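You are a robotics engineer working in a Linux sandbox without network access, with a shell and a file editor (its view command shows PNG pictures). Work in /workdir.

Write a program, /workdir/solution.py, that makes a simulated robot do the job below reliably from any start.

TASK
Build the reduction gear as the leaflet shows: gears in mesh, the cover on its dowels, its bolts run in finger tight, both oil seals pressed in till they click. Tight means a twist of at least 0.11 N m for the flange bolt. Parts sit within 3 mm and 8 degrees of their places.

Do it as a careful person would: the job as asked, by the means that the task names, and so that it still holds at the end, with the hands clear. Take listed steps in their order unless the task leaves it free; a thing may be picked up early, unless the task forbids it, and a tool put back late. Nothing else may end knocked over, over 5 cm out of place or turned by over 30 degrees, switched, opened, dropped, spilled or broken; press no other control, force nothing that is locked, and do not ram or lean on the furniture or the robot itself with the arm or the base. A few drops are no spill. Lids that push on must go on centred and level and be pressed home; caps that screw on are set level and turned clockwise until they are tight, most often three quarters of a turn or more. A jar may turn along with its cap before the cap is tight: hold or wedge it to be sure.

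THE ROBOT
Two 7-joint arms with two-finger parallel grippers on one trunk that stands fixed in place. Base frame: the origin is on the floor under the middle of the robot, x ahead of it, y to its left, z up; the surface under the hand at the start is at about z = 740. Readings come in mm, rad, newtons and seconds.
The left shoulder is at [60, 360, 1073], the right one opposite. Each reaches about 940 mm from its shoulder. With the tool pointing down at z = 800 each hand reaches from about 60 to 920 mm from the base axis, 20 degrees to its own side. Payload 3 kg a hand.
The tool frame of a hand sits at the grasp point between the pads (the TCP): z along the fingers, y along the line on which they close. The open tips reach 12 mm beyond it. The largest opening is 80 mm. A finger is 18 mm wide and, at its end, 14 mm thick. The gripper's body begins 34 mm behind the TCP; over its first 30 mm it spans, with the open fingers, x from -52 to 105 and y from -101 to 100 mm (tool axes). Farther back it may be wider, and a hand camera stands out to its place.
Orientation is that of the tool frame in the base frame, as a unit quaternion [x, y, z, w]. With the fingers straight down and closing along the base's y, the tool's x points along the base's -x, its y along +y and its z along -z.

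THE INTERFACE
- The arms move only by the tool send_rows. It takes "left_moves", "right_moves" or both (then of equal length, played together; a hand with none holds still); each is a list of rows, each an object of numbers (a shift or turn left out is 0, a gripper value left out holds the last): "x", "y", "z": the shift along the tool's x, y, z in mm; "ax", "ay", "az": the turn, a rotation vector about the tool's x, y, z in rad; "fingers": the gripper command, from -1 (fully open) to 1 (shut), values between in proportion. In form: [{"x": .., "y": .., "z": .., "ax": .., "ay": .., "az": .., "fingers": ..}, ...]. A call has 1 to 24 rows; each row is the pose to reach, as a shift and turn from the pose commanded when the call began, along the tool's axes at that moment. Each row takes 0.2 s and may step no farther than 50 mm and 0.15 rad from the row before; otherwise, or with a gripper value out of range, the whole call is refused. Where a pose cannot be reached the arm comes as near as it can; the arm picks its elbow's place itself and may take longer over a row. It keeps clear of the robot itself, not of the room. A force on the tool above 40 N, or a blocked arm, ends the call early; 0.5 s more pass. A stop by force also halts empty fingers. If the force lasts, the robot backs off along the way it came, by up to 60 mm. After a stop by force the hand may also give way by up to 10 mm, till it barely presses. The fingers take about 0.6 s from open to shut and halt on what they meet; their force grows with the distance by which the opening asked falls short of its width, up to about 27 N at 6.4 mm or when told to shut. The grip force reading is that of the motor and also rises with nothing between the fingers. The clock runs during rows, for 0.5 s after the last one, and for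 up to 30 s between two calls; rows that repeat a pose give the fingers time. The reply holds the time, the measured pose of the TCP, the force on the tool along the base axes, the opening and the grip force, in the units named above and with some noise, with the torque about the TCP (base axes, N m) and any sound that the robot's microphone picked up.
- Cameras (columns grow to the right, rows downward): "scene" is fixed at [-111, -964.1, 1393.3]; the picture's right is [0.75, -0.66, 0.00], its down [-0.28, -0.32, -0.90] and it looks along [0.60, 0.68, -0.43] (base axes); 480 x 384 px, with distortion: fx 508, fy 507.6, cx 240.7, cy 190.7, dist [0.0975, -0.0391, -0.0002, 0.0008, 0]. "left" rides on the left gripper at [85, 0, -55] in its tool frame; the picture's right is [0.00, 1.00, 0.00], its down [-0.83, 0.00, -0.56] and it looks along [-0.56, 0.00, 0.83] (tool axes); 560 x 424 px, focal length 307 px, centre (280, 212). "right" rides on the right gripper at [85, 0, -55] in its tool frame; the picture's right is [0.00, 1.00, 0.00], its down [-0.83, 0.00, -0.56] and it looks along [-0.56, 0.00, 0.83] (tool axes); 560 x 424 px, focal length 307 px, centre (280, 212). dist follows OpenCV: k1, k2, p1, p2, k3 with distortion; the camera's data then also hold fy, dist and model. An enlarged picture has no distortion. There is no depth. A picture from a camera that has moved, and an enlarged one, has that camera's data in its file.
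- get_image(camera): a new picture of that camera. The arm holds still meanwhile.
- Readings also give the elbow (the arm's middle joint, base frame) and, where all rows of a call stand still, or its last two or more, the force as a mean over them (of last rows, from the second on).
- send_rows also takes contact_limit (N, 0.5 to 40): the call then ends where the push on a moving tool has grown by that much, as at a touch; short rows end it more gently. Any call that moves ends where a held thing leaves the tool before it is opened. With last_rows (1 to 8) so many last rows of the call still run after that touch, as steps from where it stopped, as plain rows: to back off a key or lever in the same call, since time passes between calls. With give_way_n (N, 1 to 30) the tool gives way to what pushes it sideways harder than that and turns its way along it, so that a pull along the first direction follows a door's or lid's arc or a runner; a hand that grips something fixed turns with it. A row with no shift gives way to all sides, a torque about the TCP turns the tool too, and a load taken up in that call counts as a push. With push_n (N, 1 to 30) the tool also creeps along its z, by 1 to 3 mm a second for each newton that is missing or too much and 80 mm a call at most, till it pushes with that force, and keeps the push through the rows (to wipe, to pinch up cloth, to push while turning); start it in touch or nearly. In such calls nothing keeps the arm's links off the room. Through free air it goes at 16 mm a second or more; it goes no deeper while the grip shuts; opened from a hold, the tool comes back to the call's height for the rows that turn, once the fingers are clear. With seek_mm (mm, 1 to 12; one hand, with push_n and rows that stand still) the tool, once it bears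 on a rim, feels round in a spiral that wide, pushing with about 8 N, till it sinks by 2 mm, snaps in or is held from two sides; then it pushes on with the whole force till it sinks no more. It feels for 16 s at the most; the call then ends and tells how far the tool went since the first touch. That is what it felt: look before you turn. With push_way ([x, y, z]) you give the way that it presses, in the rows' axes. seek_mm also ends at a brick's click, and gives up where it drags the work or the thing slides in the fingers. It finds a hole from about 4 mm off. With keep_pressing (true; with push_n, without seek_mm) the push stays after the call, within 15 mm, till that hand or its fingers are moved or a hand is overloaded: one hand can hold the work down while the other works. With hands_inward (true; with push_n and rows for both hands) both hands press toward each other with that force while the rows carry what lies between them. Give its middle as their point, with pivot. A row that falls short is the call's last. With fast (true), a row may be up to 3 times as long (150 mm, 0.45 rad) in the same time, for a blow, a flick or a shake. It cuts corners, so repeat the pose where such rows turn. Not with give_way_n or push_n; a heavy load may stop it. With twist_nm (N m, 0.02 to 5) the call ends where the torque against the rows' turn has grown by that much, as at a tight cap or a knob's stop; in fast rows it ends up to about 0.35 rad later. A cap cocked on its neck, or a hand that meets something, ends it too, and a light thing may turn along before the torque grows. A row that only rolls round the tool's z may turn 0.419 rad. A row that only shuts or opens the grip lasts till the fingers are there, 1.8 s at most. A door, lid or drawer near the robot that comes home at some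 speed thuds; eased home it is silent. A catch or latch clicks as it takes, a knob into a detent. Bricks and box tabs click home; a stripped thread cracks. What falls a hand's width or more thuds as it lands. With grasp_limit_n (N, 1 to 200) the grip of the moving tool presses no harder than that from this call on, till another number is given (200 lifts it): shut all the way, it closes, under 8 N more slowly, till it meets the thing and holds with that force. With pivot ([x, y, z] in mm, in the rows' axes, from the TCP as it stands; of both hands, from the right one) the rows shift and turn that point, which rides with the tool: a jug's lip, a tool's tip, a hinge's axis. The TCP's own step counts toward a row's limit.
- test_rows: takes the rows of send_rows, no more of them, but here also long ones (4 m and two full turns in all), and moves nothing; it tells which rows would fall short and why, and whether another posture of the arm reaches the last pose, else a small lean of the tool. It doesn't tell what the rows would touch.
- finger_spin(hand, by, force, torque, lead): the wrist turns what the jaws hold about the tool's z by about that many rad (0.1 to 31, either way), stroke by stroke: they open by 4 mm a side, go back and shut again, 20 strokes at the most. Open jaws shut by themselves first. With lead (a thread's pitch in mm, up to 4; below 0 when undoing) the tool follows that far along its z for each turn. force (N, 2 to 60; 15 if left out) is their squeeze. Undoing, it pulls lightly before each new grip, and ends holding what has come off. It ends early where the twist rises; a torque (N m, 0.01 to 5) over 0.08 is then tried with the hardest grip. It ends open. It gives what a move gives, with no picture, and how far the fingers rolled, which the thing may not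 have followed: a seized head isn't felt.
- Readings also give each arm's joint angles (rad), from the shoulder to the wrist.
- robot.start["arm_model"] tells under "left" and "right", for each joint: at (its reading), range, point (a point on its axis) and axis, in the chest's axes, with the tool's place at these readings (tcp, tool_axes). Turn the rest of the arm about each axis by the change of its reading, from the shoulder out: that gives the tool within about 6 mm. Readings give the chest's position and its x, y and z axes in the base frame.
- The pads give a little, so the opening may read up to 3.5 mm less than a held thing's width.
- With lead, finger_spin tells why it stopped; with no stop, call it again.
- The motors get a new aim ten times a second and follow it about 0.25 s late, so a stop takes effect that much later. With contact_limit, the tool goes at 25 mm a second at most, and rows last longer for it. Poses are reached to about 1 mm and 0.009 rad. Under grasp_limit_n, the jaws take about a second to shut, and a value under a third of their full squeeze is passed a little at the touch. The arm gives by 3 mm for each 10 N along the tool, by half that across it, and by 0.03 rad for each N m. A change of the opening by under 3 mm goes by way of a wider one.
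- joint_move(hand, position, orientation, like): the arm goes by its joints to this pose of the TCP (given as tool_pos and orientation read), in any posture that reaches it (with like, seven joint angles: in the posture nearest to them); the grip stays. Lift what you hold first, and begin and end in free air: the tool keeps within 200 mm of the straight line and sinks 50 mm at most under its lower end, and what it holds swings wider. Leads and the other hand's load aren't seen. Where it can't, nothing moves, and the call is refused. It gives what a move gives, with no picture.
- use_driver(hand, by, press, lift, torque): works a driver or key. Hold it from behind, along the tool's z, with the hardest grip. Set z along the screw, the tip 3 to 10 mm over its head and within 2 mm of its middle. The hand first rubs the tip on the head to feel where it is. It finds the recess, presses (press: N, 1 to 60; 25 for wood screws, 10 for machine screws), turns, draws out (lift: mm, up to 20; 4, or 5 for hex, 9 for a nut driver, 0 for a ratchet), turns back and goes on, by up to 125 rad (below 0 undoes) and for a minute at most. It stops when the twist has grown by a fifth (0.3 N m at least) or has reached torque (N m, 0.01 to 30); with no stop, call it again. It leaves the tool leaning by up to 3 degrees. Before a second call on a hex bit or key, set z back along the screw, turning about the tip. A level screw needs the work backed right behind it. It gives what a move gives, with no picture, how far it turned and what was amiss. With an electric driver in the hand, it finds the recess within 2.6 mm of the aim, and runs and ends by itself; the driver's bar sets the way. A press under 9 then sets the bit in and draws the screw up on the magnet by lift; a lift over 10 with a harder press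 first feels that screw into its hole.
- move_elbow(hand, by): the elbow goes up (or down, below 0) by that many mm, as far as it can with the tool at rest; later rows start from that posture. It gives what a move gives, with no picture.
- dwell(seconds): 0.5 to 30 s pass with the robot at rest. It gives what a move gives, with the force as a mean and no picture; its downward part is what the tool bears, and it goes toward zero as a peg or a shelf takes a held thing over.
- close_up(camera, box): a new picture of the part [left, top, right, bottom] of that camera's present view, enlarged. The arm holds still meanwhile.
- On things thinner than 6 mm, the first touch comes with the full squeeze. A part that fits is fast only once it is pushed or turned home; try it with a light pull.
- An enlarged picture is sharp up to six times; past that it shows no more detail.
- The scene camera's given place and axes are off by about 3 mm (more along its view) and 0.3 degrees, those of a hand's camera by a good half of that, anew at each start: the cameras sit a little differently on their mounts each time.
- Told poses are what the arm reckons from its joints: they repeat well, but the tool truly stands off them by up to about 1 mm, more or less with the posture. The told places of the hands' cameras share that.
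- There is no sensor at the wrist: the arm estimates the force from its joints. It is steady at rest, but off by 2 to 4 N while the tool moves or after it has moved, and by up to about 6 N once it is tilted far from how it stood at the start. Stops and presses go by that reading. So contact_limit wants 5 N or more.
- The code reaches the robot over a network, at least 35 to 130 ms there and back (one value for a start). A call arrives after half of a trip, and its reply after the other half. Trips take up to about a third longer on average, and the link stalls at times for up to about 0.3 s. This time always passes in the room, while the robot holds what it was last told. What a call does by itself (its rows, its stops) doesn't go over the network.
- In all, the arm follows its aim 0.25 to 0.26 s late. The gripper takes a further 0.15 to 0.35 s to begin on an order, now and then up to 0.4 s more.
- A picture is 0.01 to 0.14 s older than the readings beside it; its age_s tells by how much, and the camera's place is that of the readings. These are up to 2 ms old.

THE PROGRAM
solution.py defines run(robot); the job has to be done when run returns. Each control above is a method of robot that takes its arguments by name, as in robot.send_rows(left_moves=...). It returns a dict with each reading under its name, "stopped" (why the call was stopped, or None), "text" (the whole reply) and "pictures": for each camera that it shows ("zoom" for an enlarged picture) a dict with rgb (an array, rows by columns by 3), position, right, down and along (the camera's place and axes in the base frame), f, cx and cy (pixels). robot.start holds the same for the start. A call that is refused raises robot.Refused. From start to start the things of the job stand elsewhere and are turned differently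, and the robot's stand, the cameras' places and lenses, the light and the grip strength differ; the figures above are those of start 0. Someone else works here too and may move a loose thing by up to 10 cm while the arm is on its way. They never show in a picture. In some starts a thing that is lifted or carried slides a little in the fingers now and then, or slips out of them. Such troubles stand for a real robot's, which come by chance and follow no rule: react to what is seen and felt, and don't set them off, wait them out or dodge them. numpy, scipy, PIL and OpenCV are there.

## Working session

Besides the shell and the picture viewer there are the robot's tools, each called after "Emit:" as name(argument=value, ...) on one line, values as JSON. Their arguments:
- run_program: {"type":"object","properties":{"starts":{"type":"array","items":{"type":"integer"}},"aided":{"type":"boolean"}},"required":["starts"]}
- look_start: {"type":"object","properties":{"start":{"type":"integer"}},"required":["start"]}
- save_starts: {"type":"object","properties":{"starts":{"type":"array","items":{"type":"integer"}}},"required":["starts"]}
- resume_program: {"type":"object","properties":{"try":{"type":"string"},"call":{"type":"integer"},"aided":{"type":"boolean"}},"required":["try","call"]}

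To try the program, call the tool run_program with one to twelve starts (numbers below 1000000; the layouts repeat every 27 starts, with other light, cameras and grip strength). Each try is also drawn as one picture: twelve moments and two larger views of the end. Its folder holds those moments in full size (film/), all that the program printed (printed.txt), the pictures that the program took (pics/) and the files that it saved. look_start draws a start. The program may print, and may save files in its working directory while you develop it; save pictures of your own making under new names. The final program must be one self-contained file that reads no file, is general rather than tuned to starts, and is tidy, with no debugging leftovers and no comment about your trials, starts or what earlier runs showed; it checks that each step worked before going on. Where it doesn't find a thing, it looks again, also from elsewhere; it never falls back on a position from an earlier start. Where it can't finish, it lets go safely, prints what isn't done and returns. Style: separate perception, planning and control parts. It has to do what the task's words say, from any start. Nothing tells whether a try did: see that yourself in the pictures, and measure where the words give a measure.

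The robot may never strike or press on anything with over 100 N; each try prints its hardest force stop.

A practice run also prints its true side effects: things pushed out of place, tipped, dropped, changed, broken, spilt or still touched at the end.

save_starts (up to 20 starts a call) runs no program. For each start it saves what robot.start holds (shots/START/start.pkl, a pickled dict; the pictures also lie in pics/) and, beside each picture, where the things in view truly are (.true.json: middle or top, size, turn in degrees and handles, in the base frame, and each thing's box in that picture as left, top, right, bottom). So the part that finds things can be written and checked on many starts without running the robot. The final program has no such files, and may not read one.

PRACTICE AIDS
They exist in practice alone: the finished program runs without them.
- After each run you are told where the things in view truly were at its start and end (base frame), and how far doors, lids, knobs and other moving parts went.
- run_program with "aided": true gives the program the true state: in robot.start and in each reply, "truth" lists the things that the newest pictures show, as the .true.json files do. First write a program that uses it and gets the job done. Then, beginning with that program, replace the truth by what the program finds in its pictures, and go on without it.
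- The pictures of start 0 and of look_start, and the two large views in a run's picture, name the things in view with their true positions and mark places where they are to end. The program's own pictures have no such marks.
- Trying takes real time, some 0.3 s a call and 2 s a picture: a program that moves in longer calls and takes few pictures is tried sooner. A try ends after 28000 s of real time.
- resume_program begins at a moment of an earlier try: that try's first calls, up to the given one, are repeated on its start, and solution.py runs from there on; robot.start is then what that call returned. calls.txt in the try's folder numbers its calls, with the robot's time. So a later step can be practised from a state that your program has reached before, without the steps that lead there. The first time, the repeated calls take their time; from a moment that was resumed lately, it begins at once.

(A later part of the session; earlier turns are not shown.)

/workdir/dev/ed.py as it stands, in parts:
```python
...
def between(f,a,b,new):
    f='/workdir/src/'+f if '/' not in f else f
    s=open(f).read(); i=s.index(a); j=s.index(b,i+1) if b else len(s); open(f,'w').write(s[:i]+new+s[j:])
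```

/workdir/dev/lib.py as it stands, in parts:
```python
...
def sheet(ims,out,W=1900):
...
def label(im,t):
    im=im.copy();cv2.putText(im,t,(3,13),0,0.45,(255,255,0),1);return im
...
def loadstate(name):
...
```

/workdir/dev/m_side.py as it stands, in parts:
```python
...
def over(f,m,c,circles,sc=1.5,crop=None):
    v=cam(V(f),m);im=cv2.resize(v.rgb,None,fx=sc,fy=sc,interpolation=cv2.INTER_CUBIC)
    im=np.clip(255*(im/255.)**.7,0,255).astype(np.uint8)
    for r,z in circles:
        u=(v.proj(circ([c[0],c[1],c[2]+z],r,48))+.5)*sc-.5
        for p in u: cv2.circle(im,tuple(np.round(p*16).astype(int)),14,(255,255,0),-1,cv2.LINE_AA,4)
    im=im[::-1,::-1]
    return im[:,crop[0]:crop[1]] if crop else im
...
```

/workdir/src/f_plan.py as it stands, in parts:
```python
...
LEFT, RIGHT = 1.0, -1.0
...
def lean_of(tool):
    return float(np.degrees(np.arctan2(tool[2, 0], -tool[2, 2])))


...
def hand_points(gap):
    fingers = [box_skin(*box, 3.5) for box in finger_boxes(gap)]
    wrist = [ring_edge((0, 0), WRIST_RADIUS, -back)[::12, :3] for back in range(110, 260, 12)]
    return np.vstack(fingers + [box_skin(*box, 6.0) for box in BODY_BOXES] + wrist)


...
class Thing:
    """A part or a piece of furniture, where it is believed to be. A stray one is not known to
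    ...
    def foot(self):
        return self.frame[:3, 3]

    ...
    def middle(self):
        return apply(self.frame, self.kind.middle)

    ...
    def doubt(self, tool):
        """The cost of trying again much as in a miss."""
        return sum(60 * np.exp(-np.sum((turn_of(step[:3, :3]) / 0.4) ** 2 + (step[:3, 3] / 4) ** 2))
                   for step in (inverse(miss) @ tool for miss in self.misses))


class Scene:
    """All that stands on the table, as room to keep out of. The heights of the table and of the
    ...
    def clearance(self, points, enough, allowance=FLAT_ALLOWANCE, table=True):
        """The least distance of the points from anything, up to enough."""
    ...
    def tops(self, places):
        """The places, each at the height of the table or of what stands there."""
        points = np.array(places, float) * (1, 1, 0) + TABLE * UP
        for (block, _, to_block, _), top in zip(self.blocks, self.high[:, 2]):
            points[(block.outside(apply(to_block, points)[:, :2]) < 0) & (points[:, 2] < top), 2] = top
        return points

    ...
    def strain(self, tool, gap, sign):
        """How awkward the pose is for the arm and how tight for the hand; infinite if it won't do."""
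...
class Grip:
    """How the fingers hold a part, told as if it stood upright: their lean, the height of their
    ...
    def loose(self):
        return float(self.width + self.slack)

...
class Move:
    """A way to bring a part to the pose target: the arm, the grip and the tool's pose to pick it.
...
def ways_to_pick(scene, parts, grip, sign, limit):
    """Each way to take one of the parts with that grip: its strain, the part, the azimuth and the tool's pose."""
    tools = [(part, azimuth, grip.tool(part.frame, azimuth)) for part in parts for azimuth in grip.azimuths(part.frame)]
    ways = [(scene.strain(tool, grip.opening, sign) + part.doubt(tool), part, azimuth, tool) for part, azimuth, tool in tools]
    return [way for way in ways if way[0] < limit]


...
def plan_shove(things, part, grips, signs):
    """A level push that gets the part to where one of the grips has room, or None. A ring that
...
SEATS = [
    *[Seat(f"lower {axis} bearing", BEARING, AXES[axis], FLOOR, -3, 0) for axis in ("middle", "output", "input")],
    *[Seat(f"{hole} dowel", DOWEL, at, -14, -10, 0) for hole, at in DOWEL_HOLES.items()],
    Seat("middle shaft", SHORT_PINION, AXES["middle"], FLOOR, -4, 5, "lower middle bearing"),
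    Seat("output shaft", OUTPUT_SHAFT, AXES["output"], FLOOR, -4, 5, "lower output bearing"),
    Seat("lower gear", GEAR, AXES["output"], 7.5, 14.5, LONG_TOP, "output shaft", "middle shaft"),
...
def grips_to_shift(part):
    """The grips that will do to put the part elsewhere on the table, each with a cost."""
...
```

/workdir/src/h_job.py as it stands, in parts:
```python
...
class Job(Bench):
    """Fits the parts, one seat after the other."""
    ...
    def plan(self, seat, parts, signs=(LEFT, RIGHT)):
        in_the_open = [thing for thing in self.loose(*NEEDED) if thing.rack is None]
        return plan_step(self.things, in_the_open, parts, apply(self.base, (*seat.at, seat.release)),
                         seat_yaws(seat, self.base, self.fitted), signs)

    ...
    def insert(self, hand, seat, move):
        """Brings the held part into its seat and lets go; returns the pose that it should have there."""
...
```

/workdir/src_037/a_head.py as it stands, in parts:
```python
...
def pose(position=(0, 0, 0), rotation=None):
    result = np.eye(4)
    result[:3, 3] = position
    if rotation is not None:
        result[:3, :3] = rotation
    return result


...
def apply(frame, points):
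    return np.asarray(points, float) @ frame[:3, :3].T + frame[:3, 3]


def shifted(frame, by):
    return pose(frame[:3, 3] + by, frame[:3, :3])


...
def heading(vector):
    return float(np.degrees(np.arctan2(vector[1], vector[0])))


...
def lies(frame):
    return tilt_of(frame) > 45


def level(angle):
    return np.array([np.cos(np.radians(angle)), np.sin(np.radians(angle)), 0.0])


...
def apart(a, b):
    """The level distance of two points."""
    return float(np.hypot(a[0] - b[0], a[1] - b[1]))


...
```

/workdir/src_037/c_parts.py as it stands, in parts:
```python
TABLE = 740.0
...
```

```bash
cd /workdir; cat src/d_vision.py | sed -n 1,330p
```

```text
# ======================================================================================
# Perception: pictures and edge fitting
# ======================================================================================

_SIN, _COS = np.sin(np.radians(34.2)), np.cos(np.radians(34.2))
CAMERA_MOUNT = pose((85, 0, -55), np.array([[0, -_COS, -_SIN], [1, 0, 0], [0, -_SIN, _COS]]))
PICTURE_SIZE = np.array([560.0, 424.0])
PICTURE_FOCAL = 307.4
EDGE_CONTRAST = 2.0
DIRECTIONS = 8


def sample(image, pixels):
    pixels = np.asarray(pixels, np.float32)
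    count = pixels.size // 2
    rows = np.resize(pixels, (count // 1024 + 1, 1024, 2))
    values = cv2.remap(image, rows, None, cv2.INTER_LINEAR, borderValue=0)
    return values.reshape(-1, *image.shape[2:])[:count].reshape(pixels.shape[:-1] + image.shape[2:])


def ramp(values, low, high):
    return np.clip((values - low) / (high - low), 0, 1)


def saturate(squared_slope, contrast=EDGE_CONTRAST):
    return squared_slope / (squared_slope + contrast ** 2)


def sheen(warmth):
    """The table's own warmth at each pixel: it grows smoothly toward the reflection of a lamp."""
    small = cv2.resize(warmth, None, fx=0.25, fy=0.25, interpolation=cv2.INTER_AREA)
    ground = np.zeros_like(small)
    for _ in range(8):
        bare = cv2.erode((small < ground + 0.05).astype(np.float32), np.ones((3, 3)))
        ground = cv2.GaussianBlur(small * bare, (0, 0), 6) / (cv2.GaussianBlur(bare, (0, 0), 6) + 0.003)
    return cv2.resize(ground, warmth.shape[::-1])


class View:
    """One picture of a hand camera, with the poses of the camera and the tool."""

    def __init__(self, picture, correction=np.eye(4), gap=80.0):
        axes = np.array([picture["right"], picture["down"], picture["along"]], float).T
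        self.told = pose(picture["position"], Rotation.from_matrix(axes).as_matrix())
        self.tool = self.told @ inverse(CAMERA_MOUNT)
        self.camera = self.told @ correction
        self.gap = gap
        self.rgb = np.asarray(picture["rgb"])
        self.focal = float(picture["f"])
        self.centre = np.array([picture["cx"], picture["cy"]]) - 0.5
        self.size = np.array(self.rgb.shape[1::-1])
        self._slopes, self._maps = {}, {}

    @property
    def eye(self):
        return self.camera[:3, 3]

    def project(self, points):
        local = (points - self.eye) @ self.camera[:3, :3]
        return self.centre + self.focal * local[..., :2] / np.maximum(local[..., 2:], 1.0)

    def on_plane(self, pixels, height):
        flat = (np.asarray(pixels, float) - self.centre) / self.focal
        rays = np.concatenate([flat, np.ones_like(flat[..., :1])], axis=-1) @ self.camera[:3, :3].T
        return self.eye + rays * (height - self.eye[2]) / rays[..., 2:]

    def scale(self, point):
        """Pixels per mm at the point."""
        return self.focal / max((point - self.eye) @ self.camera[:3, 2], 1.0)

    def contains(self, pixels, border=4):
        return np.all((pixels > border) & (pixels < self.size - 1 - border), axis=-1)

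    @cached_property
    def tones(self):
        """How surely each pixel has each tone. Hues count from the table's, which shade leaves alone."""
        red, green, blue = np.moveaxis(np.log(cv2.GaussianBlur(self.rgb.astype(np.float32), (0, 0), 0.7) + 5), -1, 0)
        warmth, tint = red - blue, green - (red + blue) / 2
        bare = warmth < np.percentile(warmth, 10) + 0.08
        warmth, tint = warmth - np.median(warmth[bare]), tint - np.median(tint[bare])
        thing, warm = ramp(warmth - sheen(warmth), 0.05, 0.11), ramp(warmth, 0.58, 0.66)
        return {"table": 1 - thing, "thing": thing, "grey": thing * (1 - ramp(warmth, 0.36, 0.44)),
                "cream": ramp(warmth, 0.29, 0.35) * (1 - warm), "copper": warm * ramp(tint, -0.1, -0.06),
                "brass": ramp(warmth, 0.4, 0.52) * ramp(tint, 0.01, 0.05), "red": warm * ramp(-tint, 0.04, 0.08)}

    @cached_property
    def free_pixels(self):
        """A mask of the pixels that the open fingers leave free."""
        mask = np.ones(self.rgb.shape[:2], np.float32)
        for low, high in finger_boxes(self.gap, 1.5):
            corners = self.project(apply(self.tool, corners_of(low, high)))
            cv2.fillConvexPoly(mask, cv2.convexHull(np.round(corners).astype(np.int32)), 0)
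        return mask

    def covers(self, point, radius):
        """Whether a thing of that radius at the point would show whole."""
        return bool(sample(self.free_pixels, self.project(point + ring_edge((0, 0), radius, 0)[::5, :3])).min() > 0.99)

    def changes(self, before):
        """How surely each pixel has changed since an earlier view from about the same place."""
        pixels = np.stack(np.meshgrid(*map(np.arange, self.size)), axis=-1)
        earlier = before.project(self.on_plane(pixels, TABLE + 15))
        now, then = (np.log(cv2.GaussianBlur(view.rgb.astype(np.float32), (0, 0), 0.9) + 15) for view in (self, before))
        then, seen = sample(then, earlier), self.free_pixels * sample(before.free_pixels, earlier) > 0.99
        then += np.median((now - then)[seen], axis=0)
        near = np.ones((3, 3))
        excess = np.maximum(now - cv2.dilate(then, near), cv2.erode(then, near) - now).max(axis=2)
        return ramp(excess, 0.06, 0.16) * seen

    def normals(self, points, directions):
        along = unit(self.project(points + 0.1 * directions) - self.project(points))
        return np.stack([along[..., 1], -along[..., 0]], axis=-1)

    def slopes(self, blur=1.1):
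        """The structure tensor (xx, xy, yy) of the picture, with its dark tones lifted."""
        if blur not in self._slopes:
            tones = (255 * (self.rgb / 255.0) ** 0.7).astype(np.float32)
            smooth = cv2.GaussianBlur(tones, (0, 0), blur)
            dx, dy = (cv2.Sobel(smooth, cv2.CV_32F, *order, scale=0.125) for order in ((1, 0), (0, 1)))
            self._slopes[blur] = np.stack([(a * b).mean(axis=2) for a, b in ((dx, dx), (dx, dy), (dy, dy))], axis=-1)
        return self._slopes[blur]

    def edge_maps(self, slack):
        """How surely an edge lies within slack pixels: a map for each direction of its normal, one under the other."""
        if slack not in self._maps:
            xx, xy, yy = np.moveaxis(self.slopes(), -1, 0)
            maps = []
            for angle in np.arange(DIRECTIONS) * np.pi / DIRECTIONS:
                cos, sin = np.float32(np.cos(angle)), np.float32(np.sin(angle))
                across = np.maximum(xx * cos * cos + 2 * xy * cos * sin + yy * sin * sin, 0)
                sureness = saturate(across) * (across / (xx + yy + 1e-6)) ** 4
                if slack:
                    disc = cv2.getStructuringElement(cv2.MORPH_ELLIPSE, (2 * slack + 1,) * 2)
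                    sureness = cv2.GaussianBlur(cv2.dilate(sureness, disc), (0, 0), 0.5 * slack + 0.3)
                maps.append(np.pad(sureness[1:-1, 1:-1], 1))
            self._maps[slack] = np.vstack(maps)
        return self._maps[slack]

    def nearest_edges(self, pixels, normals, reach):
        """For each pixel, how far along its normal the likeliest edge lies, and how sure it is."""
        offsets = span(reach + 0.5, 0.5)
        tensor = sample(self.slopes(), pixels[:, None] + offsets[:, None] * normals[:, None])
        xx, xy, yy = np.moveaxis(tensor, -1, 0)
        nx, ny = normals[:, :1], normals[:, 1:]
        across = np.maximum(xx * nx * nx + 2 * xy * nx * ny + yy * ny * ny, 0)
        sureness = (saturate(across) * (across / (xx + yy + 1e-6)) ** 3)[:, 1:-1]
        slope = np.sqrt(across)
        sureness *= (slope[:, 1:-1] >= slope[:, :-2]) & (slope[:, 1:-1] > slope[:, 2:])
        merit = sureness * slope[:, 1:-1] ** 0.3 * np.exp(-(offsets[1:-1] / reach) ** 2)
        rows, best = np.arange(len(pixels)), merit.argmax(axis=1)
        weights = slope[rows[:, None], np.clip(best[:, None] + np.arange(-1, 4), 0, len(offsets) - 1)]
        weights = weights - weights.min(axis=1, keepdims=True) + 1e-9
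        fine = (weights @ np.arange(-2, 3)) / weights.sum(axis=1)
        return offsets[best + 1] + 0.5 * fine, sureness[rows, best]


def finger_shadow(view, points):
    """Which of the points the fingers hide from the camera."""
    to_tool = inverse(view.tool)
    local, eye = apply(to_tool, points), apply(to_tool, view.eye)
    rays = np.where(np.abs(eye - local) < 1e-9, 1e-9, eye - local)
    hidden = np.zeros(len(points), bool)
    for box in finger_boxes(view.gap, 0.5):
        walls = (box[:, None, :] - local) / rays
        enter, leave = walls.min(axis=0).max(axis=1), walls.max(axis=0).min(axis=1)
        hidden |= leave > np.maximum(enter, 0)
    return hidden


def visible_edges(view, shape, frame, others=()):
    """The edges of the shape at that pose which show in the view, in the shape's frame."""
    points, directions = shape.edges(apply(inverse(frame), view.eye))
    outer = apply(frame, points)
    sight = unit(outer - view.eye)
    shown = view.contains(view.project(outer)) & ~finger_shadow(view, outer)
    shown &= np.abs(np.sum(sight * (directions @ frame[:3, :3].T), axis=1)) < 0.98
    for other, place in others:
        to_other = inverse(place)
        shown[shown] = ~other.hides(apply(to_other, outer[shown]), apply(to_other, view.eye))
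    return points[shown], directions[shown]


def edge_scores(view, points, directions, frames, shifts, slack):
    """For each of the poses at each of the shifts, the mean sureness that the edges lie where it puts them."""
    pick = np.unique(np.linspace(0, len(points) - 1, 250 if len(shifts) < 500 else 100).astype(int))
    moves = np.float32(shifts @ view.camera[:3, :3]).T[:, :, None]
    (left, top), height, scores = np.float32(view.centre), len(view.rgb), []
    for frame in frames:
        outer = apply(frame, points[pick])
        normals = view.normals(outer, directions[pick] @ frame[:3, :3].T)
        bins = np.round(np.arctan2(normals[:, 1], normals[:, 0]) * DIRECTIONS / np.pi) % DIRECTIONS
        x, y, z = moves + np.float32(apply(inverse(view.camera), outer)).T[:, None]
        scale = view.focal / np.maximum(z, 1)
        rows = np.clip(top + y * scale, 0, height - 1) + np.float32(bins * height)
        scores.append(cv2.remap(view.edge_maps(slack), left + x * scale, rows, cv2.INTER_NEAREST).mean(axis=1))
    return np.array(scores)


@dataclass
class Fit:
    """A pose of a shape, and the share of its edges that the pictures bear out."""
    frame: np.ndarray
    score: float


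@dataclass
class Belief:
    """What is known of a pose beforehand: the spread of the shift of the point pivot (mm) and
    of the turn about it (degrees), along the columns of axes."""
    frame: np.ndarray
    shift: tuple
    twist: tuple
    pivot: np.ndarray = field(default_factory=lambda: np.zeros(3))
    axes: np.ndarray = field(default_factory=lambda: np.eye(3))


def refine(views, shape, frame, belief, others=(), reaches=(6, 4, 3, 2, 2, 2)):
    """Moves the pose till the shape's edges lie on those of the pictures."""
    spread = np.concatenate([belief.shift, np.radians(belief.twist)])
    whiten = np.kron(np.eye(2), belief.axes.T) / spread[:, None]
    edges, score = [], 0.0
    for index, reach in enumerate(reaches):
        if index in (0, 3):
            edges = [visible_edges(view, shape, frame, others) for view in views]
        pivot = apply(frame, belief.pivot)
        drift = np.concatenate([pivot - apply(belief.frame, belief.pivot),
                                turn_of(frame[:3, :3] @ belief.frame[:3, :3].T)])
        normal, pull = whiten.T @ whiten, -whiten.T @ whiten @ drift
        support = []
        for view, (points, directions) in zip(views, edges):
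            if len(points) < 12:
                continue
            outer = apply(frame, points)
            pixels = view.project(outer)
            normals = view.normals(outer, directions @ frame[:3, :3].T)
            offsets, sureness = view.nearest_edges(pixels, normals, reach)
            lever = np.stack([np.sum((view.project(outer + 0.01 * axis) - pixels) * normals, axis=1)
                              for axis in np.eye(3)], axis=1) / 0.01
            rows = np.hstack([lever, np.cross(outer - pivot, lever)])
            weights = sureness / (1 + (offsets / (0.5 * reach)) ** 2) * min(1.0, 100 / len(points))
            normal += rows.T @ (rows * weights[:, None])
            pull += rows.T @ (offsets * weights)
            support.append(sureness * np.exp(-(offsets / 2.0) ** 2))
        if not support:
            return Fit(frame, 0.0)
        step = np.linalg.solve(normal, pull)
        frame = shifted(turned(frame, turn(step[3:]), pivot), step[:3])
        score = float(np.concatenate(support).mean())
    return Fit(frame, score)


def best_fit(views, shape, frames, shifts, step, belief, others=(), tries=3):
    """Scores each of the poses at each of the shifts, which lie about step mm apart, and refines the best few."""
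    scores = np.zeros((len(frames), len(shifts)))
    for view in views:
        points, directions = visible_edges(view, shape, belief.frame, others)
        if len(points) >= 12:
            slack = int(0.4 * step * view.scale(apply(belief.frame, belief.pivot)))
            scores += edge_scores(view, points, directions, frames, shifts, slack)
    marks = [(0, 0, 0), (0, 0, shape.height), (shape.radius * bool(shape.period), 0, 0)]
    fits, tried = [], []
    for index in np.argsort(-scores, axis=None)[:3000]:
        frame = shifted(frames[index // len(shifts)], shifts[index % len(shifts)])
        if all(np.linalg.norm(apply(frame, marks) - other, axis=1).max() >= 2.5 * step for other in tried):
            fits.append(refine(views, shape, frame, belief, others))
            tried.append(apply(frame, marks))
        if len(fits) == tries:
            break
    return max(fits, key=lambda fit: fit.score)


def level_shifts(reach, step):
    return np.array([(x, y, 0) for x in span(reach, step) for y in span(reach, step) if np.hypot(x, y) <= reach + step / 2])


def spun(frame, yaws):
    """The frame, turned about its axis by each of the yaws."""
    return [frame @ upright((0, 0, 0), yaw) for yaw in yaws]


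def box_points(shape, frame, margin=0.0):
    """Points round the shape at that pose, to frame a picture of it."""
    low, high = shape.low - margin, shape.high + margin
    if shape.period < 360:
        return apply(frame, np.vstack([ring_edge((0, 0), high[0], z)[::4, :3] for z in (low[2], high[2])]))
    return apply(frame, corners_of(low, high))


def picture_box(camera, points):
    """The part of the camera's view to enlarge so that it shows the points."""
    local = apply(inverse(camera), points)
    pixels = np.clip(PICTURE_SIZE / 2 + PICTURE_FOCAL * local[:, :2] / np.maximum(local[:, 2:], 1.0), 0, PICTURE_SIZE)
    low, high = pixels.min(axis=0), pixels.max(axis=0)
    half = np.clip(((high - low) / PICTURE_SIZE).max(), 1 / 5.95, 1.0) * PICTURE_SIZE / 2
    middle = np.clip((low + high) / 2, half, PICTURE_SIZE - half)
    return [float(value) for value in (*(middle - half), *(middle + half))]


def calibrate(views, base):
    """Finds how the camera truly sits on its mount from views of the base, whose pose is known
    roughly. Returns the camera's correction and the base's pose, or None."""
    belief = Belief(base, (9, 9, 5), (1, 1, 4))
    fits = [best_fit([view], BASE, spun(base, span(3, 1)), level_shifts(9, 1), 1, belief) for view in views]
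    seen = [(view.told, inverse(view.camera) @ fit.frame) for view, fit in zip(views, fits) if fit.score > 0.5]
    if len(seen) < 3:
        return None

    def unpack(x):
        return pose(x[:3], turn(np.radians(x[3:6]))), base @ upright(x[6:9], x[9])

    def misfit(x):
        correction, place = unpack(x)
        errors = [x[:6] / (2, 2, 2, 0.3, 0.3, 0.3), [(place[2, 3] - TABLE - BASE_HEIGHT) / 0.6]]
        for told, relative in seen:
            error = inverse(place) @ told @ correction @ relative
            errors += [error[:3, 3] / (0.2, 0.2, 0.3), turn_of(error[:3, :3]) / (0.005, 0.005, 0.0007)]
        return np.concatenate(errors)

    return unpack(least_squares(misfit, np.zeros(10)).x)
```

```bash
cd /workdir; cat src/e_survey.py
```

```text
# ======================================================================================
# Perception: finding things on the table
# ======================================================================================

PLAN_LOW, PLAN_HIGH = np.array([460.0, -660.0]), np.array([1100.0, 660.0])


class Plan:
    """The views laid onto a level plane, as one map for each tone. Where any view shows the
    table, nothing else can be."""

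    UNSEEN = 0.4

    def __init__(self, views, height, cell, names):
        rim = np.vstack([view.on_plane(view.size * [(0, 0), (0, 1), (1, 0), (1, 1)], height)[:, :2] for view in views])
        xs, ys = (np.arange(low, high, cell) for low, high in zip(np.maximum(rim.min(axis=0), PLAN_LOW),
                                                                   np.minimum(rim.max(axis=0), PLAN_HIGH)))
        self.points = np.stack(np.meshgrid(xs, ys, [height], indexing="ij"), axis=-1)[:, :, 0]
        self.maps = {name: np.full(self.points.shape[:2], -1, np.float32) for name in ("table", *names)}
        for view in views:
            pixels = view.project(self.points)
            seen = sample(view.free_pixels, pixels) > 0.99
            for name, values in self.maps.items():
                np.maximum(values, sample(view.tones[name], pixels), out=values, where=seen)
        bare = self.maps["table"]
        self.maps = {name: np.where(bare < 0, self.UNSEEN, bare if name == "table" else np.minimum(values, 1 - bare))
                     for name, values in self.maps.items()}


@dataclass
class Pattern:
    """How a thing looks from above, in the plane at that height over the table. Each mark is a
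    tone with a test of the thing's own (x, y) that tells where the tone must be."""
    height: float
    marks: list
    reach: float
    yaws: tuple = (0.0,)
    cell: float = 1.0

    def matches(self, views):
        """Poses on the table with their scores, the best first."""
        plan = Plan(views, TABLE + self.height, self.cell, [tone for tone, _ in self.marks])
        steps = span(self.reach, self.cell)
        grid = np.stack(np.meshgrid(steps, steps, indexing="ij"), axis=-1)
        scores = np.ones((len(self.yaws), *plan.points.shape[:2]), np.float32)
        for score, yaw in zip(scores, self.yaws):
            for tone, covers in self.marks:
                kernel = covers(grid @ about_z(yaw)[:2, :2]).astype(np.float32)
                score *= cv2.filter2D(plan.maps[tone], -1, kernel / kernel.sum(), borderType=cv2.BORDER_REPLICATE)
        best = cv2.GaussianBlur(scores.max(axis=0), (0, 0), 1.0)
        peaks = np.argwhere((best > 0.3) & (best == cv2.dilate(best, np.ones((15, 15)))))
        found = [Fit(upright((*plan.points[i, j, :2], TABLE), self.yaws[scores[:, i, j].argmax()]), float(best[i, j]))
                 for i, j in peaks]
        return sorted(found, key=lambda fit: -fit.score)


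def band(block, inner, outer):
    return lambda xy: (block.outside(xy) >= inner) & (block.outside(xy) <= outer)


def strip(x_range, y_range):
    return lambda xy: ((xy[..., 0] > x_range[0]) & (xy[..., 0] < x_range[1])
                       & (np.abs(xy[..., 1]) >= y_range[0]) & (np.abs(xy[..., 1]) < y_range[1]))


def ring_pattern(height, tone, radii, ground, ground_radii):
    centre = disc(0, 0)
    return Pattern(height, [(tone, band(centre, *radii)), (ground, band(centre, *ground_radii))], ground_radii[1])


def slab_pattern(block, tone):
    x, y = block.half
    marks = [(tone, band(block, -9, -1)), ("table", band(block, 2, 8)), ("table", strip((-x, x), (y + 2, y + 9)))]
    return Pattern(block.top, marks, np.hypot(x, y) + 9, tuple(span(90, 3)[1:]), 2.5)


PATTERNS = {
    BEARING: ring_pattern(6, "grey", (8, 15.5), "table", (20, 24)),
    GEAR: ring_pattern(8, "grey", (13, 26), "table", (32, 37)),
    SEAL: ring_pattern(7, "red", (7.5, 12.5), "table", (17, 21)),
    SLEEVE: ring_pattern(12, "brass", (6.5, 8.5), "table", (16, 21)),
    COVER: ring_pattern(73, "brass", (0, 4.5), "grey", (8, 12)),
    FIXTURE: slab_pattern(FIXTURE.blocks[0], "copper"),
    **{rack: slab_pattern(rack.blocks[0], "cream") for rack in RACKS},
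    LEAFLET: Pattern(0, [("thing", strip((2, 30), (0, 205))), ("table", strip((-12, -3), (0, 205))),
                         ("table", strip((-10, 6), (216, 236)))], 240, tuple(span(45, 3)), 3.0)}


def spot(views, shape, least=0.7):
    """Where small things of that shape show in any one of the views, the surest first."""
    matches = sorted((fit for view in views for fit in PATTERNS[shape].matches([view])), key=lambda fit: -fit.score)
    found = []
    for fit in matches:
        if fit.score > least and all(apart(fit.frame[:3, 3], other.frame[:3, 3]) > 1.6 * shape.radius for other in found):
            found.append(fit)
    return found


def find_base(views):
    """The pose of the housing's base, roughly, or None."""
    for plate in PATTERNS[FIXTURE].matches(views)[:1]:
        view = min(views, key=lambda view: apart(view.eye, plate.frame[:3, 3]))
        guesses = spun(shifted(plate.frame, BASE_HEIGHT * UP), (0, 180))
        fits = [best_fit([view], BASE, spun(guess, span(4, 2)), level_shifts(14, 2), 2,
                         Belief(guess, (9, 9, 1), (0.2, 0.2, 5))) for guess in guesses]
        best = max(fits, key=lambda fit: fit.score)
        if best.score > 0.5:
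            return upright((*best.frame[:2, 3], TABLE + BASE_HEIGHT), yaw_of(best.frame))
    return None


def find_racks(views):
    """The poses of the racks that show, by kind; the y axis of each points to the robot's left."""
    found = {}
    for rack in RACKS:
        for fit in PATTERNS[rack].matches(views):
            taken = [other.blocks[0].outside(apply(inverse(frame), fit.frame[:3, 3])[:2]) < 10 for other, frame in found.items()]
            if fit.score > 0.5 and not any(taken):
                found[rack] = fit.frame
                break
    return found


def find_leaflet(views, base):
    behind = [fit for fit in PATTERNS[LEAFLET].matches(views) if fit.frame[0, 3] > base[0, 3] + 70]
    return behind[0].frame if behind else None


def find_cover(views):
    """The cover's pose, from its brass plug and its bosses, or None."""
    for plug in spot(views, COVER)[:2]:
        view = min(views, key=lambda view: apart(view.eye, plug.frame[:3, 3]))
        belief = Belief(plug.frame, (5, 5, 1), (0.3, 0.3, 1000), pivot=UP * COVER.height)
        fit = best_fit([view], COVER, spun(plug.frame, range(0, 360, 3)), level_shifts(4, 2), 2, belief, tries=4)
        if fit.score > 0.4:
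            return fit.frame
    return None


def match_flats(view, shape, frame, others=()):
    """Teeth look the same after each pitch: turns the pose by as many as make its hexagon fit."""
    if shape not in FLATS:
        return frame
    belief = Belief(frame, (0.2, 0.2, 0.2), (0.01, 0.01, 1000), UP * FLATS[shape].height)
    flats = best_fit([view], FLATS[shape], spun(frame, range(0, 60, 3)), level_shifts(0, 1), 0.5, belief, others)
    pitches = np.arange(TEETH[shape]) * 360 / TEETH[shape]
    return frame @ upright((0, 0, 0), pitches[np.argmin(np.abs(wrap(yaw_of(frame) + pitches - yaw_of(flats.frame), 60)))])


def fit_standing(view, shape, frame):
    """Fits a part that stands upright near the pose, seen from straight above."""
    belief = Belief(frame, (8, 8, 0.4), (0.3, 0.3, 1000 if shape.period else 0.01), pivot=UP * shape.height)
    yaws = span(4, 1) if shape is COVER else np.arange(0, max(shape.period, 1), 2.0)
    coarse = best_fit([view], shape, spun(frame, yaws[::2]), level_shifts(8, 1), 1, belief, tries=4)
    frame = upright(apply(coarse.frame, belief.pivot) - belief.pivot, yaw_of(coarse.frame))
    fine = best_fit([view], shape, spun(frame, yaws), level_shifts(0.5 if shape.period else 1.5, 0.5), 0.5, belief)
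    return max(coarse, fine, key=lambda fit: fit.score)


def find_fallen(view, before, excused, shape, places):
    """Those of the places where something of about that size has turned up since the earlier view.
    excused holds the corners of the things that are known to have come or gone."""
    mask = np.float32(view.changes(before) * view.tones[{SLEEVE: "brass", SEAL: "red"}.get(shape, "grey")])
    pixels, found = view.project(places), []
    for corners in excused:
        cv2.fillConvexPoly(mask, cv2.convexHull(np.round(view.project(corners)).astype(np.int32)), 0)
    blur = 0.55 * shape.size * view.scale(view.on_plane(view.centre, TABLE))
    density = cv2.GaussianBlur(cv2.morphologyEx(mask, cv2.MORPH_OPEN, np.ones((2, 2))), (0, 0), blur)
    for row, column in np.argwhere((density > 0.04) & (density == cv2.dilate(density, np.ones((21, 21))))):
        in_line = places[np.abs(pixels - (column, row)).max(axis=1) < 2]
        if len(in_line):
            found.append(Fit(pose(in_line[in_line[:, 2].argmax()] - shape.middle), density[row, column]))
    return found


def fallen_attitudes(shape):
    """Rotations near one of which a part comes to rest: upright, leaning or lying."""
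    if shape is COVER:
        return [about_z(yaw) for yaw in range(0, 360, 15)]
    counts = {0: 1, 28: 6, 56: 10, 84: 12, 112: 12 * (shape.slim and shape not in REVERSIBLE)}
    return [swing(UP, turn((0, np.radians(tilt), 0)) @ UP @ about_z(angle))
            for tilt, count in counts.items() for angle in np.linspace(0, 360, count, endpoint=False)]


def fit_stray(views, shape, guess, credit):
    """Fits a part in two close views. It rests near the guess, but at any height and maybe in any
    attitude; credit tells of a pose how well the part could rest in it, from 0 to 1."""
    middle, fits = apply(guess, shape.middle), []
    shifts = np.vstack([level_shifts(min(8 + shape.size / 3, 21), 3) + height * UP for height in span(24, 3)])
    yaws = span(7, 3.5) if shape.rough.period else [0]
    step = np.clip(180 / shape.size, 4.5, 9)
    tilts, nods = (np.array([turned(frame, turn(np.radians(tilt)), shape.middle) for frame in spun(np.eye(4), spins) for tilt in grid])
                   for spins, grid in ((yaws, level_shifts(18, step)), ([0], level_shifts(step * 2 / 3, step / 3))))

    def polished(frame):
        near = Belief(frame, (5,) * 3, (10,) * 3, shape.middle)
        frame = best_fit(views, shape.rough, frame @ nods, np.array(list(product(span(4, 1), repeat=3))), 1, near).frame
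        rolls = spun(frame, range(0, int(shape.period), 6)) if shape.slim and shape.period else [frame]
        fit = max((refine(views, shape, roll, Belief(roll, (2,) * 3, (4,) * 3, shape.middle), reaches=(4, 3, 2, 2))
                   for roll in rolls), key=lambda fit: fit.score)
        return Fit(fit.frame, fit.score * credit(fit.frame))

    for frame in [guess, *(pose(middle - rotation @ shape.bulk, rotation) for rotation in fallen_attitudes(shape))]:
        belief = Belief(frame, (15,) * 3, (20,) * 3, shape.middle)
        fit = best_fit(views, shape.rough, belief.frame @ tilts, shifts, 3, belief)
        fits.append(Fit(fit.frame, fit.score * credit(fit.frame)))
        if fits[0].score > 0.6:
            break
    fits.sort(key=lambda fit: -fit.score)
    best = max((polished(fit.frame) for fit in fits[:4] if fit.score > fits[0].score - 0.12), key=lambda fit: fit.score)
    if shape in REVERSIBLE and best.frame[:3, 2] @ (guess[:3, 2] - (0.5, 0, 0)) < 0:
        best.frame = best.frame @ pose(shape.height * UP, turn((np.pi, 0, 0)))
    return best


def settle(views, shape, frame, floor):
    """Pictures tell heights less well than places: a part that about rests on a level top at the
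    height floor is taken to do so."""
    rest = shape.resting(np.array([*apply(frame, shape.middle)[:2], floor]), frame)
    if np.linalg.norm(apply(rest, shape.skin) - apply(frame, shape.skin), axis=1).max() > 5:
        return frame
    belief = Belief(rest, (3, 3, 0.05), (0.05, 0.05, 5 if lies(frame) or shape.period else 0.01), shape.middle)
    return refine(views, shape, rest, belief, reaches=(4, 3, 2)).frame


def fit_held(view, shape, held, grip_height, spin):
    """Fits a part between the fingers: where it was gripped, unless the picture clearly shows that
    it slid down or swung about the pads. spin is how far its yaw may be off; held and the result
    are in the tool's frame."""
    frame, closing = view.tool @ held, view.tool[:3, 1]
    pivot, axes = UP * grip_height, np.array([np.cross(closing, UP), closing, UP]).T
    spins, spin = (span(spin, 2), spin) if shape.period else ([0], 0.01)
    still = refine([view], shape, frame, Belief(frame, (0.2, 0.4, 0.4), (0.5, 0.3, spin), pivot, axes), reaches=(4, 3, 2, 2, 2))
    swung = [turned(guess, turn(closing * np.radians(tilt)), apply(frame, pivot))
             for tilt in span(9, 1.5) for guess in spun(frame, spins)]
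    slid = best_fit([view], shape, swung, np.outer(range(-8, 3), UP), 1, Belief(frame, (0.7, 0.4, 3), (1, 4, spin), pivot, axes))
    fit = slid if slid.score > still.score + 0.06 else still
    return Fit(inverse(view.tool) @ fit.frame, fit.score)


def fit_seated(view, shape, frame, heights, others):
    """Fits a part on the axis of the pose, at one of the heights over it and at any yaw."""
    if shape is BOLT:
        return fit_bolt(view, frame, heights, others)
    yaws = span(6 if shape.period > 60 else shape.period / 2, 2)
    belief = Belief(frame, (0.2, 0.2, 5), (1, 1, 100 if shape.period else 0.01))
    fit = best_fit([view], shape, spun(frame, yaws), np.outer(heights, UP), 1, belief, others)
    return fit if shape is GEAR else Fit(match_flats(view, shape, fit.frame, others), fit.score)


def fit_bolt(view, frame, heights, others):
    """Fits the head of a bolt that has play in its hole, at one of the heights over the pose;
    returns the upright pose under that head."""
    head = UP * 65
    belief = Belief(frame, (0.6, 0.6, 5), (0.3, 0.3, 100), head)
    shifts = np.vstack([level_shifts(1, 0.5) + height * UP for height in heights])
    fit = best_fit([view], BOLT, spun(frame, span(30, 3)), shifts, 0.7, belief, others)
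    return Fit(upright(apply(fit.frame, head) - head, yaw_of(fit.frame)), fit.score)
```

```bash
cd /workdir/dev; cat > t_c.py <<'E'
from lib import *
ims=[]
def topview(things,part,name):
    c=part.middle; S=3; im=np.full((420,420,3),40,np.uint8)
    g=np.stack(np.meshgrid(np.arange(420),np.arange(420)),-1).reshape(-1,2)
    P=np.c_[c[0]-(g[:,1]-210)/1.6,c[1]-(g[:,0]-210)/1.6,np.zeros(len(g))]
    z=Scene([t for t in things if t is not part]).tops(P)[:,2]-TABLE
    im[...]=np.clip(40+(z>0)*50+z*2.5,0,255).reshape(420,420,1)
    for p in apply(part.frame,part.kind.skin): cv2.circle(im,(int(210-(p[1]-c[1])*1.6),int(210-(p[0]-c[0])*1.6)),1,(255,200,0),-1)
    return label(im,name)
for f in ['037_start63/fail05','037_start67/fail05','037_start63/fail17','037_start65/fail17','037_start70/fail10','037_start70/fail17']:
    st=loadstate(f); things=st['things']
    seat=SEATS[int(f[-2:])]
    parts=[t for t in things if t.kind is seat.shape and t not in st['fitted'].values()]
    for p in parts: print(f,p.kind.name,p.middle,p.frame[:3,2],p.stray,len(p.misses))
    ims.append(topview(things,parts[-1],f))
sheet(ims,'a.png',1300)
E
python t_c.py
```

```text
037_start63/fail05 short pinion shaft [838.17 128.51 752.47] [ 0.3   0.92 -0.25] True 2
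037_start67/fail05 short pinion shaft [848.25 149.94 752.48] [-0.59 -0.77 -0.25] True 0
037_start63/fail17 bolt [915.73  34.42 746.61] [ 0.69 -0.72  0.09] True 0
037_start65/fail17 bolt [910.54 -24.81 746.69] [ 0.84 -0.53  0.09] True 0
037_start70/fail10 long pinion shaft [959.17  42.12 752.62] [-0.26 -0.95 -0.15] True 0
037_start70/fail17 bolt [ 838.49 -110.32  754.9 ] [-0.65 -0.75 -0.1 ] True 0
```

View /workdir/dev/a.png

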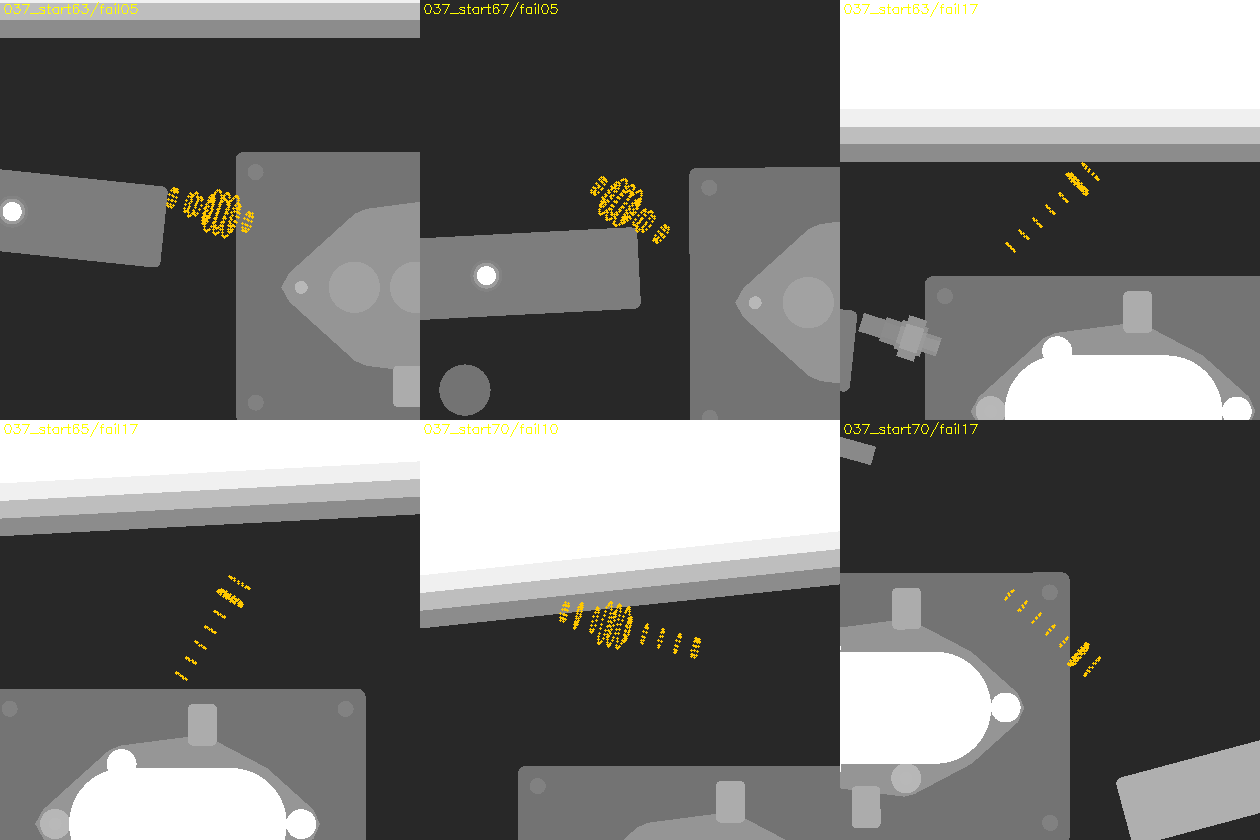

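```bash
cd /workdir/dev; cat t_plan.py | head -30; cat > t_d.py <<'E'
from lib import *
import time
def follow(job,seat,part):
    out=[]
    for k in range(5):
        t=time.time();m=job.plan(seat,[part]);t=time.time()-t
        if m is None: out.append(f'FAIL({t:.0f}s)');break
        if m.grip is None:
            out.append(f'{"DRAG" if m.drag else "SHOVE"} {m.strain:.0f} {(m.target-m.part.frame)[:2,3].round()} lean {lean_of(m.pick):.0f}({t:.0f}s)');m.part.frame=m.target;continue
        out.append(f"{'L' if m.sign>0 else 'R'}{m.strain:.0f} lean{lean_of(m.pick):.0f}"+(f' [detour {m.part.kind.name} ->{m.target[:2,3].round()}]' if m.detour else '')+(f'({t:.0f}s)' if t>2 else ''))
        if not m.detour: break
        m.part.frame=m.target
    return ' | '.join(out)
if __name__=='__main__':
  for f in ['037_start63/fail05','037_start67/fail05','037_start70/fail17','037_start63/fail17','037_start65/fail17','037_start70/fail10']:
    st=loadstate(f); job=Job.__new__(Job); job.things,job.fitted,job.base=st['things'],st['fitted'],st['base']
    seat=SEATS[int(f[-2:])]; part=job.loose(seat.shape)[-1]; part.misses=[]
    print(f,follow(job,seat,part),flush=True)
E
time python t_d.py
```

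```text
from lib import *
import time
NAMES={'shaft bearing':BEARING,'large gear':GEAR,'spacer sleeve':SLEEVE,'gear cover':COVER}
def alltruth(st):
    out=[]
    for c in ('scene','left','right'):
        for t in json.load(open(f'/workdir/shots/{st}/pics/000_{c}.true.json'))['things']:
            if not any(t['name']==o['name'] and t['centre']==o['centre'] for o in out): out.append(t)
    return out
def layout(st):
    B=upright((790,0,764));T=alltruth(st)
    things=[Thing(MOUNT,B),Thing(FIXTURE,upright((790,-5,740))),Thing(LEAFLET,upright((900,50,740)))]
    by=lambda n:[np.array(t['centre']) for t in T if t['name']==n]
    for t in T:
        s=NAMES.get(t['name'],SEAL if 'seal' in t['name'] else None)
        if s is COVER:
            y=t['yaw']+90; things.append(Thing(s,upright(np.array([*t['centre'][:2],740])+about_z(y)@(0,5,0),y)))
        elif s: things.append(Thing(s,upright((*t['centre'][:2],740),t['yaw'])))
    def rack(R,c,yaw):
        f=upright((*c[:2],740),yaw);things.append(Thing(R,f))
        things.extend(Thing(s,f@pose((0,y,RACK_FLOOR)),R) for s,y in R.slots)
    rack(SHAFT_RACK,by('output shaft')[0],heading(by('long pinion shaft')[0]-by('short pinion shaft')[0])-90)
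    d=by('dowel pin');rack(DOWEL_RACK,np.mean(d,0),heading(d[0]-d[-1])-90)
    b=by('flange bolt');y=[t['yaw'] for t in T if t['name']=='flange bolt'][0]+90
    rack(BOLT_RACK,np.mean(b,0) if len(b)==3 else b[0]-48*level(y+90),y)
    return B,things
def simulate(B,things,fitted=None,only=None,say=print):
    job=Job.__new__(Job);job.things=things;job.base=B;job.fitted=fitted or {};out=[]
    for i,seat in enumerate(SEATS):
        if seat.name in job.fitted: continue
037_start63/fail05 FAIL(3s)
037_start67/fail05 FAIL(1s)
037_start70/fail17 FAIL(27s)
037_start63/fail17 FAIL(19s)
037_start65/fail17 FAIL(7s)
037_start70/fail10 FAIL(60s)
real	1m57.198s
user	1m57.259s
sys	0m0.088s
```

```bash
cd /workdir; python - <<'E'
import sys; sys.path.insert(0,'dev')
from ed import *
between('f_plan.py','def plan_shove','def plan_drag','''def plan_shove(things, part, grips, signs):
    """A level push that gets the part to where one of the grips has room, or else nearer, or None.
    A ring that stands on its rim is pushed so high that it tips over."""
    shape, others = part.kind, [thing for thing in things if thing is not part]
    here, around, own = Scene(things), Scene(others), Scene([part])
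    skin = apply(part.frame, shape.skin)
    core = part.middle + 0.9 * (skin[::3] - part.middle)
    floor = part.middle[2] if lies(part.frame) and not shape.slim else skin[:, 2].min()
    rises = [rise for rise in (2, 5, 9, 15) if floor + rise < skin[:, 2].max() - 3]
    room = min(around.clearance(core, 2, table=False), 2) - 0.5

    def starts(angle, sign):
        for quarter, lean, aside, rise in product(range(4), (5, 20, 35), (0, -7, 7), rises):
            tips = Grip(lean, floor + rise - part.middle[2], 12 * np.sin(np.radians(lean)), 0)
            tool = tips.tool(pose(part.middle + aside * level(angle + 90)), angle + 90 * quarter)
            while (gap := own.clearance(apply(tool, hand_points(0)), 4, table=False)) < 3.9:
                tool = shifted(tool, -max(4 - gap, 1) * level(angle))
            yield here.strain(tool, 0, sign) + part.doubt(tool) + abs(aside) + rise, sign, tool

    def serves(moved):
        there = Scene(others + [moved])
        return any(ways_to_pick(there, [moved], grip, sign, 50) for cost, grip in grips if cost < 10 for sign in (LEFT, RIGHT))

    fallback = None
    for length, angle in product((16, 32, 48, 64), heading(part.frame[:3, 2]) + np.arange(0, 360, 30)):
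        steps = [share * length * level(angle) for share in (0.25, 0.5, 0.75, 1)]
        moved = Thing(shape, shifted(part.frame, steps[-1]))
        if moved.middle[0] < 570 or any(around.clearance(core + step, 2, table=False) < room for step in steps):
            continue
        useful = serves(moved)
        if useful or (moved.middle[0] < max(part.middle[0], 850) and (fallback is None or length <= 32)):
            ways = sorted((start for sign in signs for start in starts(angle, sign) if start[0] < 90), key=lambda start: start[0])
            moves = (Move(strain, part, sign, None, tool, moved.frame) for strain, sign, tool in ways
                     if all(around.strain(shifted(tool, step + 4 * level(angle)), 0, sign) < 90 for step in steps))
            move = next(moves, None)
            if move and useful:
                return move
            fallback = move or fallback
    return fallback


''')
E
cd dev; sed -i "s/,'037_start63\/fail17','037_start65\/fail17','037_start70\/fail10'//" t_d.py; time python t_d.py
```

```text
037_start63/fail05 SHOVE 24 [-15.   5.] lean 35(4s) | SHOVE 11 [15. -5.] lean 5(9s) | SHOVE 24 [-15.   5.] lean 35(5s) | SHOVE 11 [15. -5.] lean 5(9s) | SHOVE 24 [-15.   5.] lean 35(5s)
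037_start67/fail05 FAIL(2s)
037_start70/fail17 FAIL(55s)
real	1m28.639s
user	1m20.399s
sys	0m0.161s
```

```bash
cd /workdir/dev; cat > t_e.py <<'E'
from lib import *
for f in ['037_start63/fail05','037_start67/fail05']:
    st=loadstate(f); job=Job.__new__(Job); job.things,job.fitted,job.base=st['things'],st['fitted'],st['base']
    seat=SEATS[int(f[-2:])]; part=job.loose(seat.shape)[-1]; part.misses=[]
    things=job.things; shape=part.kind; others=[t for t in things if t is not part]
    print(f,[(t.kind.name,t.foot[:2].round()) for t in others if apart(t.foot,part.middle)<220])
    around=Scene(others); skin=apply(part.frame,shape.skin); core=part.middle+0.9*(skin[::3]-part.middle)
    print('room',around.clearance(core,2,table=False))
    grips=grips_to_shift(part)
    for angle in range(0,360,30):
        o=[]
        for L in (16,32,64):
            moved=Thing(shape,shifted(part.frame,L*level(angle))); there=Scene(others+[moved])
            w=[x[0] for cost,g in grips if cost<10 for s in (LEFT,RIGHT) for x in ways_to_pick(there,[moved],g,s,500)]
            o.append(f'{around.clearance(core+L*level(angle),2,table=False):.1f}/{min(w,default=-1):.0f}')
        print(angle,o)
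E
python t_e.py
```

```text
037_start63/fail05 [('base and its clamps', array([790.,   0.])), ('fixture', array([790.,  -5.])), ('leaflet', array([946.,  69.])), ('shaft rack', array([838., 252.])), ('long pinion shaft', array([844., 314.])), ('output shaft', array([838., 252.])), ('bearing', array([790.,   0.])), ('bearing', array([790., -38.])), ('bearing', array([790.,  39.])), ('dowel', array([790.,  72.])), ('dowel', array([746., -20.]))]
room 0.6047262215250839
0 ['0.6/-1', '1.0/-1', '2.0/-1']
30 ['0.9/-1', '2.0/-1', '2.0/-1']
60 ['-5.0/-1', '-2.6/-1', '2.0/-1']
90 ['-8.4/-1', '-8.4/-1', '-8.6/-1']
120 ['-6.8/-1', '-8.4/-1', '-7.0/-1']
150 ['-2.1/-1', '-6.9/-1', '2.0/-1']
180 ['0.6/-1', '0.6/-1', '0.6/15']
210 ['-2.7/-1', '-4.2/29', '-5.1/-1']
240 ['-3.7/-1', '-5.1/-1', '-14.0/-1']
270 ['-4.2/-1', '-5.1/-1', '-5.1/-1']
300 ['-3.7/-1', '-5.1/-1', '-5.1/-1']
330 ['-2.7/-1', '-4.2/-1', '2.0/-1']
037_start67/fail05 [('base and its clamps', array([791.,   0.])), ('fixture', array([791.,  -5.])), ('leaflet', array([982., 117.])), ('shaft rack', array([808., 240.])), ('long pinion shaft', array([804., 302.])), ('output shaft', array([808., 240.])), ('bearing', array([736., 253.])), ('bearing', array([791.,   0.])), ('bearing', array([791., -38.])), ('bearing', array([791.,  39.])), ('dowel', array([791.,  72.])), ('dowel', array([747., -20.]))]
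room 1.0672191165487002
0 ['2.0/-1', '2.0/-1', '2.0/-1']
30 ['2.0/-1', '2.0/-1', '2.0/-1']
60 ['0.5/-1', '2.0/-1', '2.0/33']
90 ['-4.4/-1', '-3.9/-1', '-3.5/-1']
120 ['-3.8/-1', '-8.2/-1', '-8.6/-1']
150 ['-5.6/-1', '-8.6/-1', '-8.6/-1']
180 ['-5.1/-1', '-8.6/-1', '-5.5/-1']
210 ['-4.7/-1', '-3.0/-1', '-4.6/-1']
240 ['0.7/-1', '-4.6/-1', '-5.0/-1']
270 ['0.2/-1', '-4.6/-1', '-5.0/-1']
300 ['2.0/-1', '-4.6/-1', '-4.6/-1']
330 ['2.0/-1', '0.2/-1', '2.0/-1']
```

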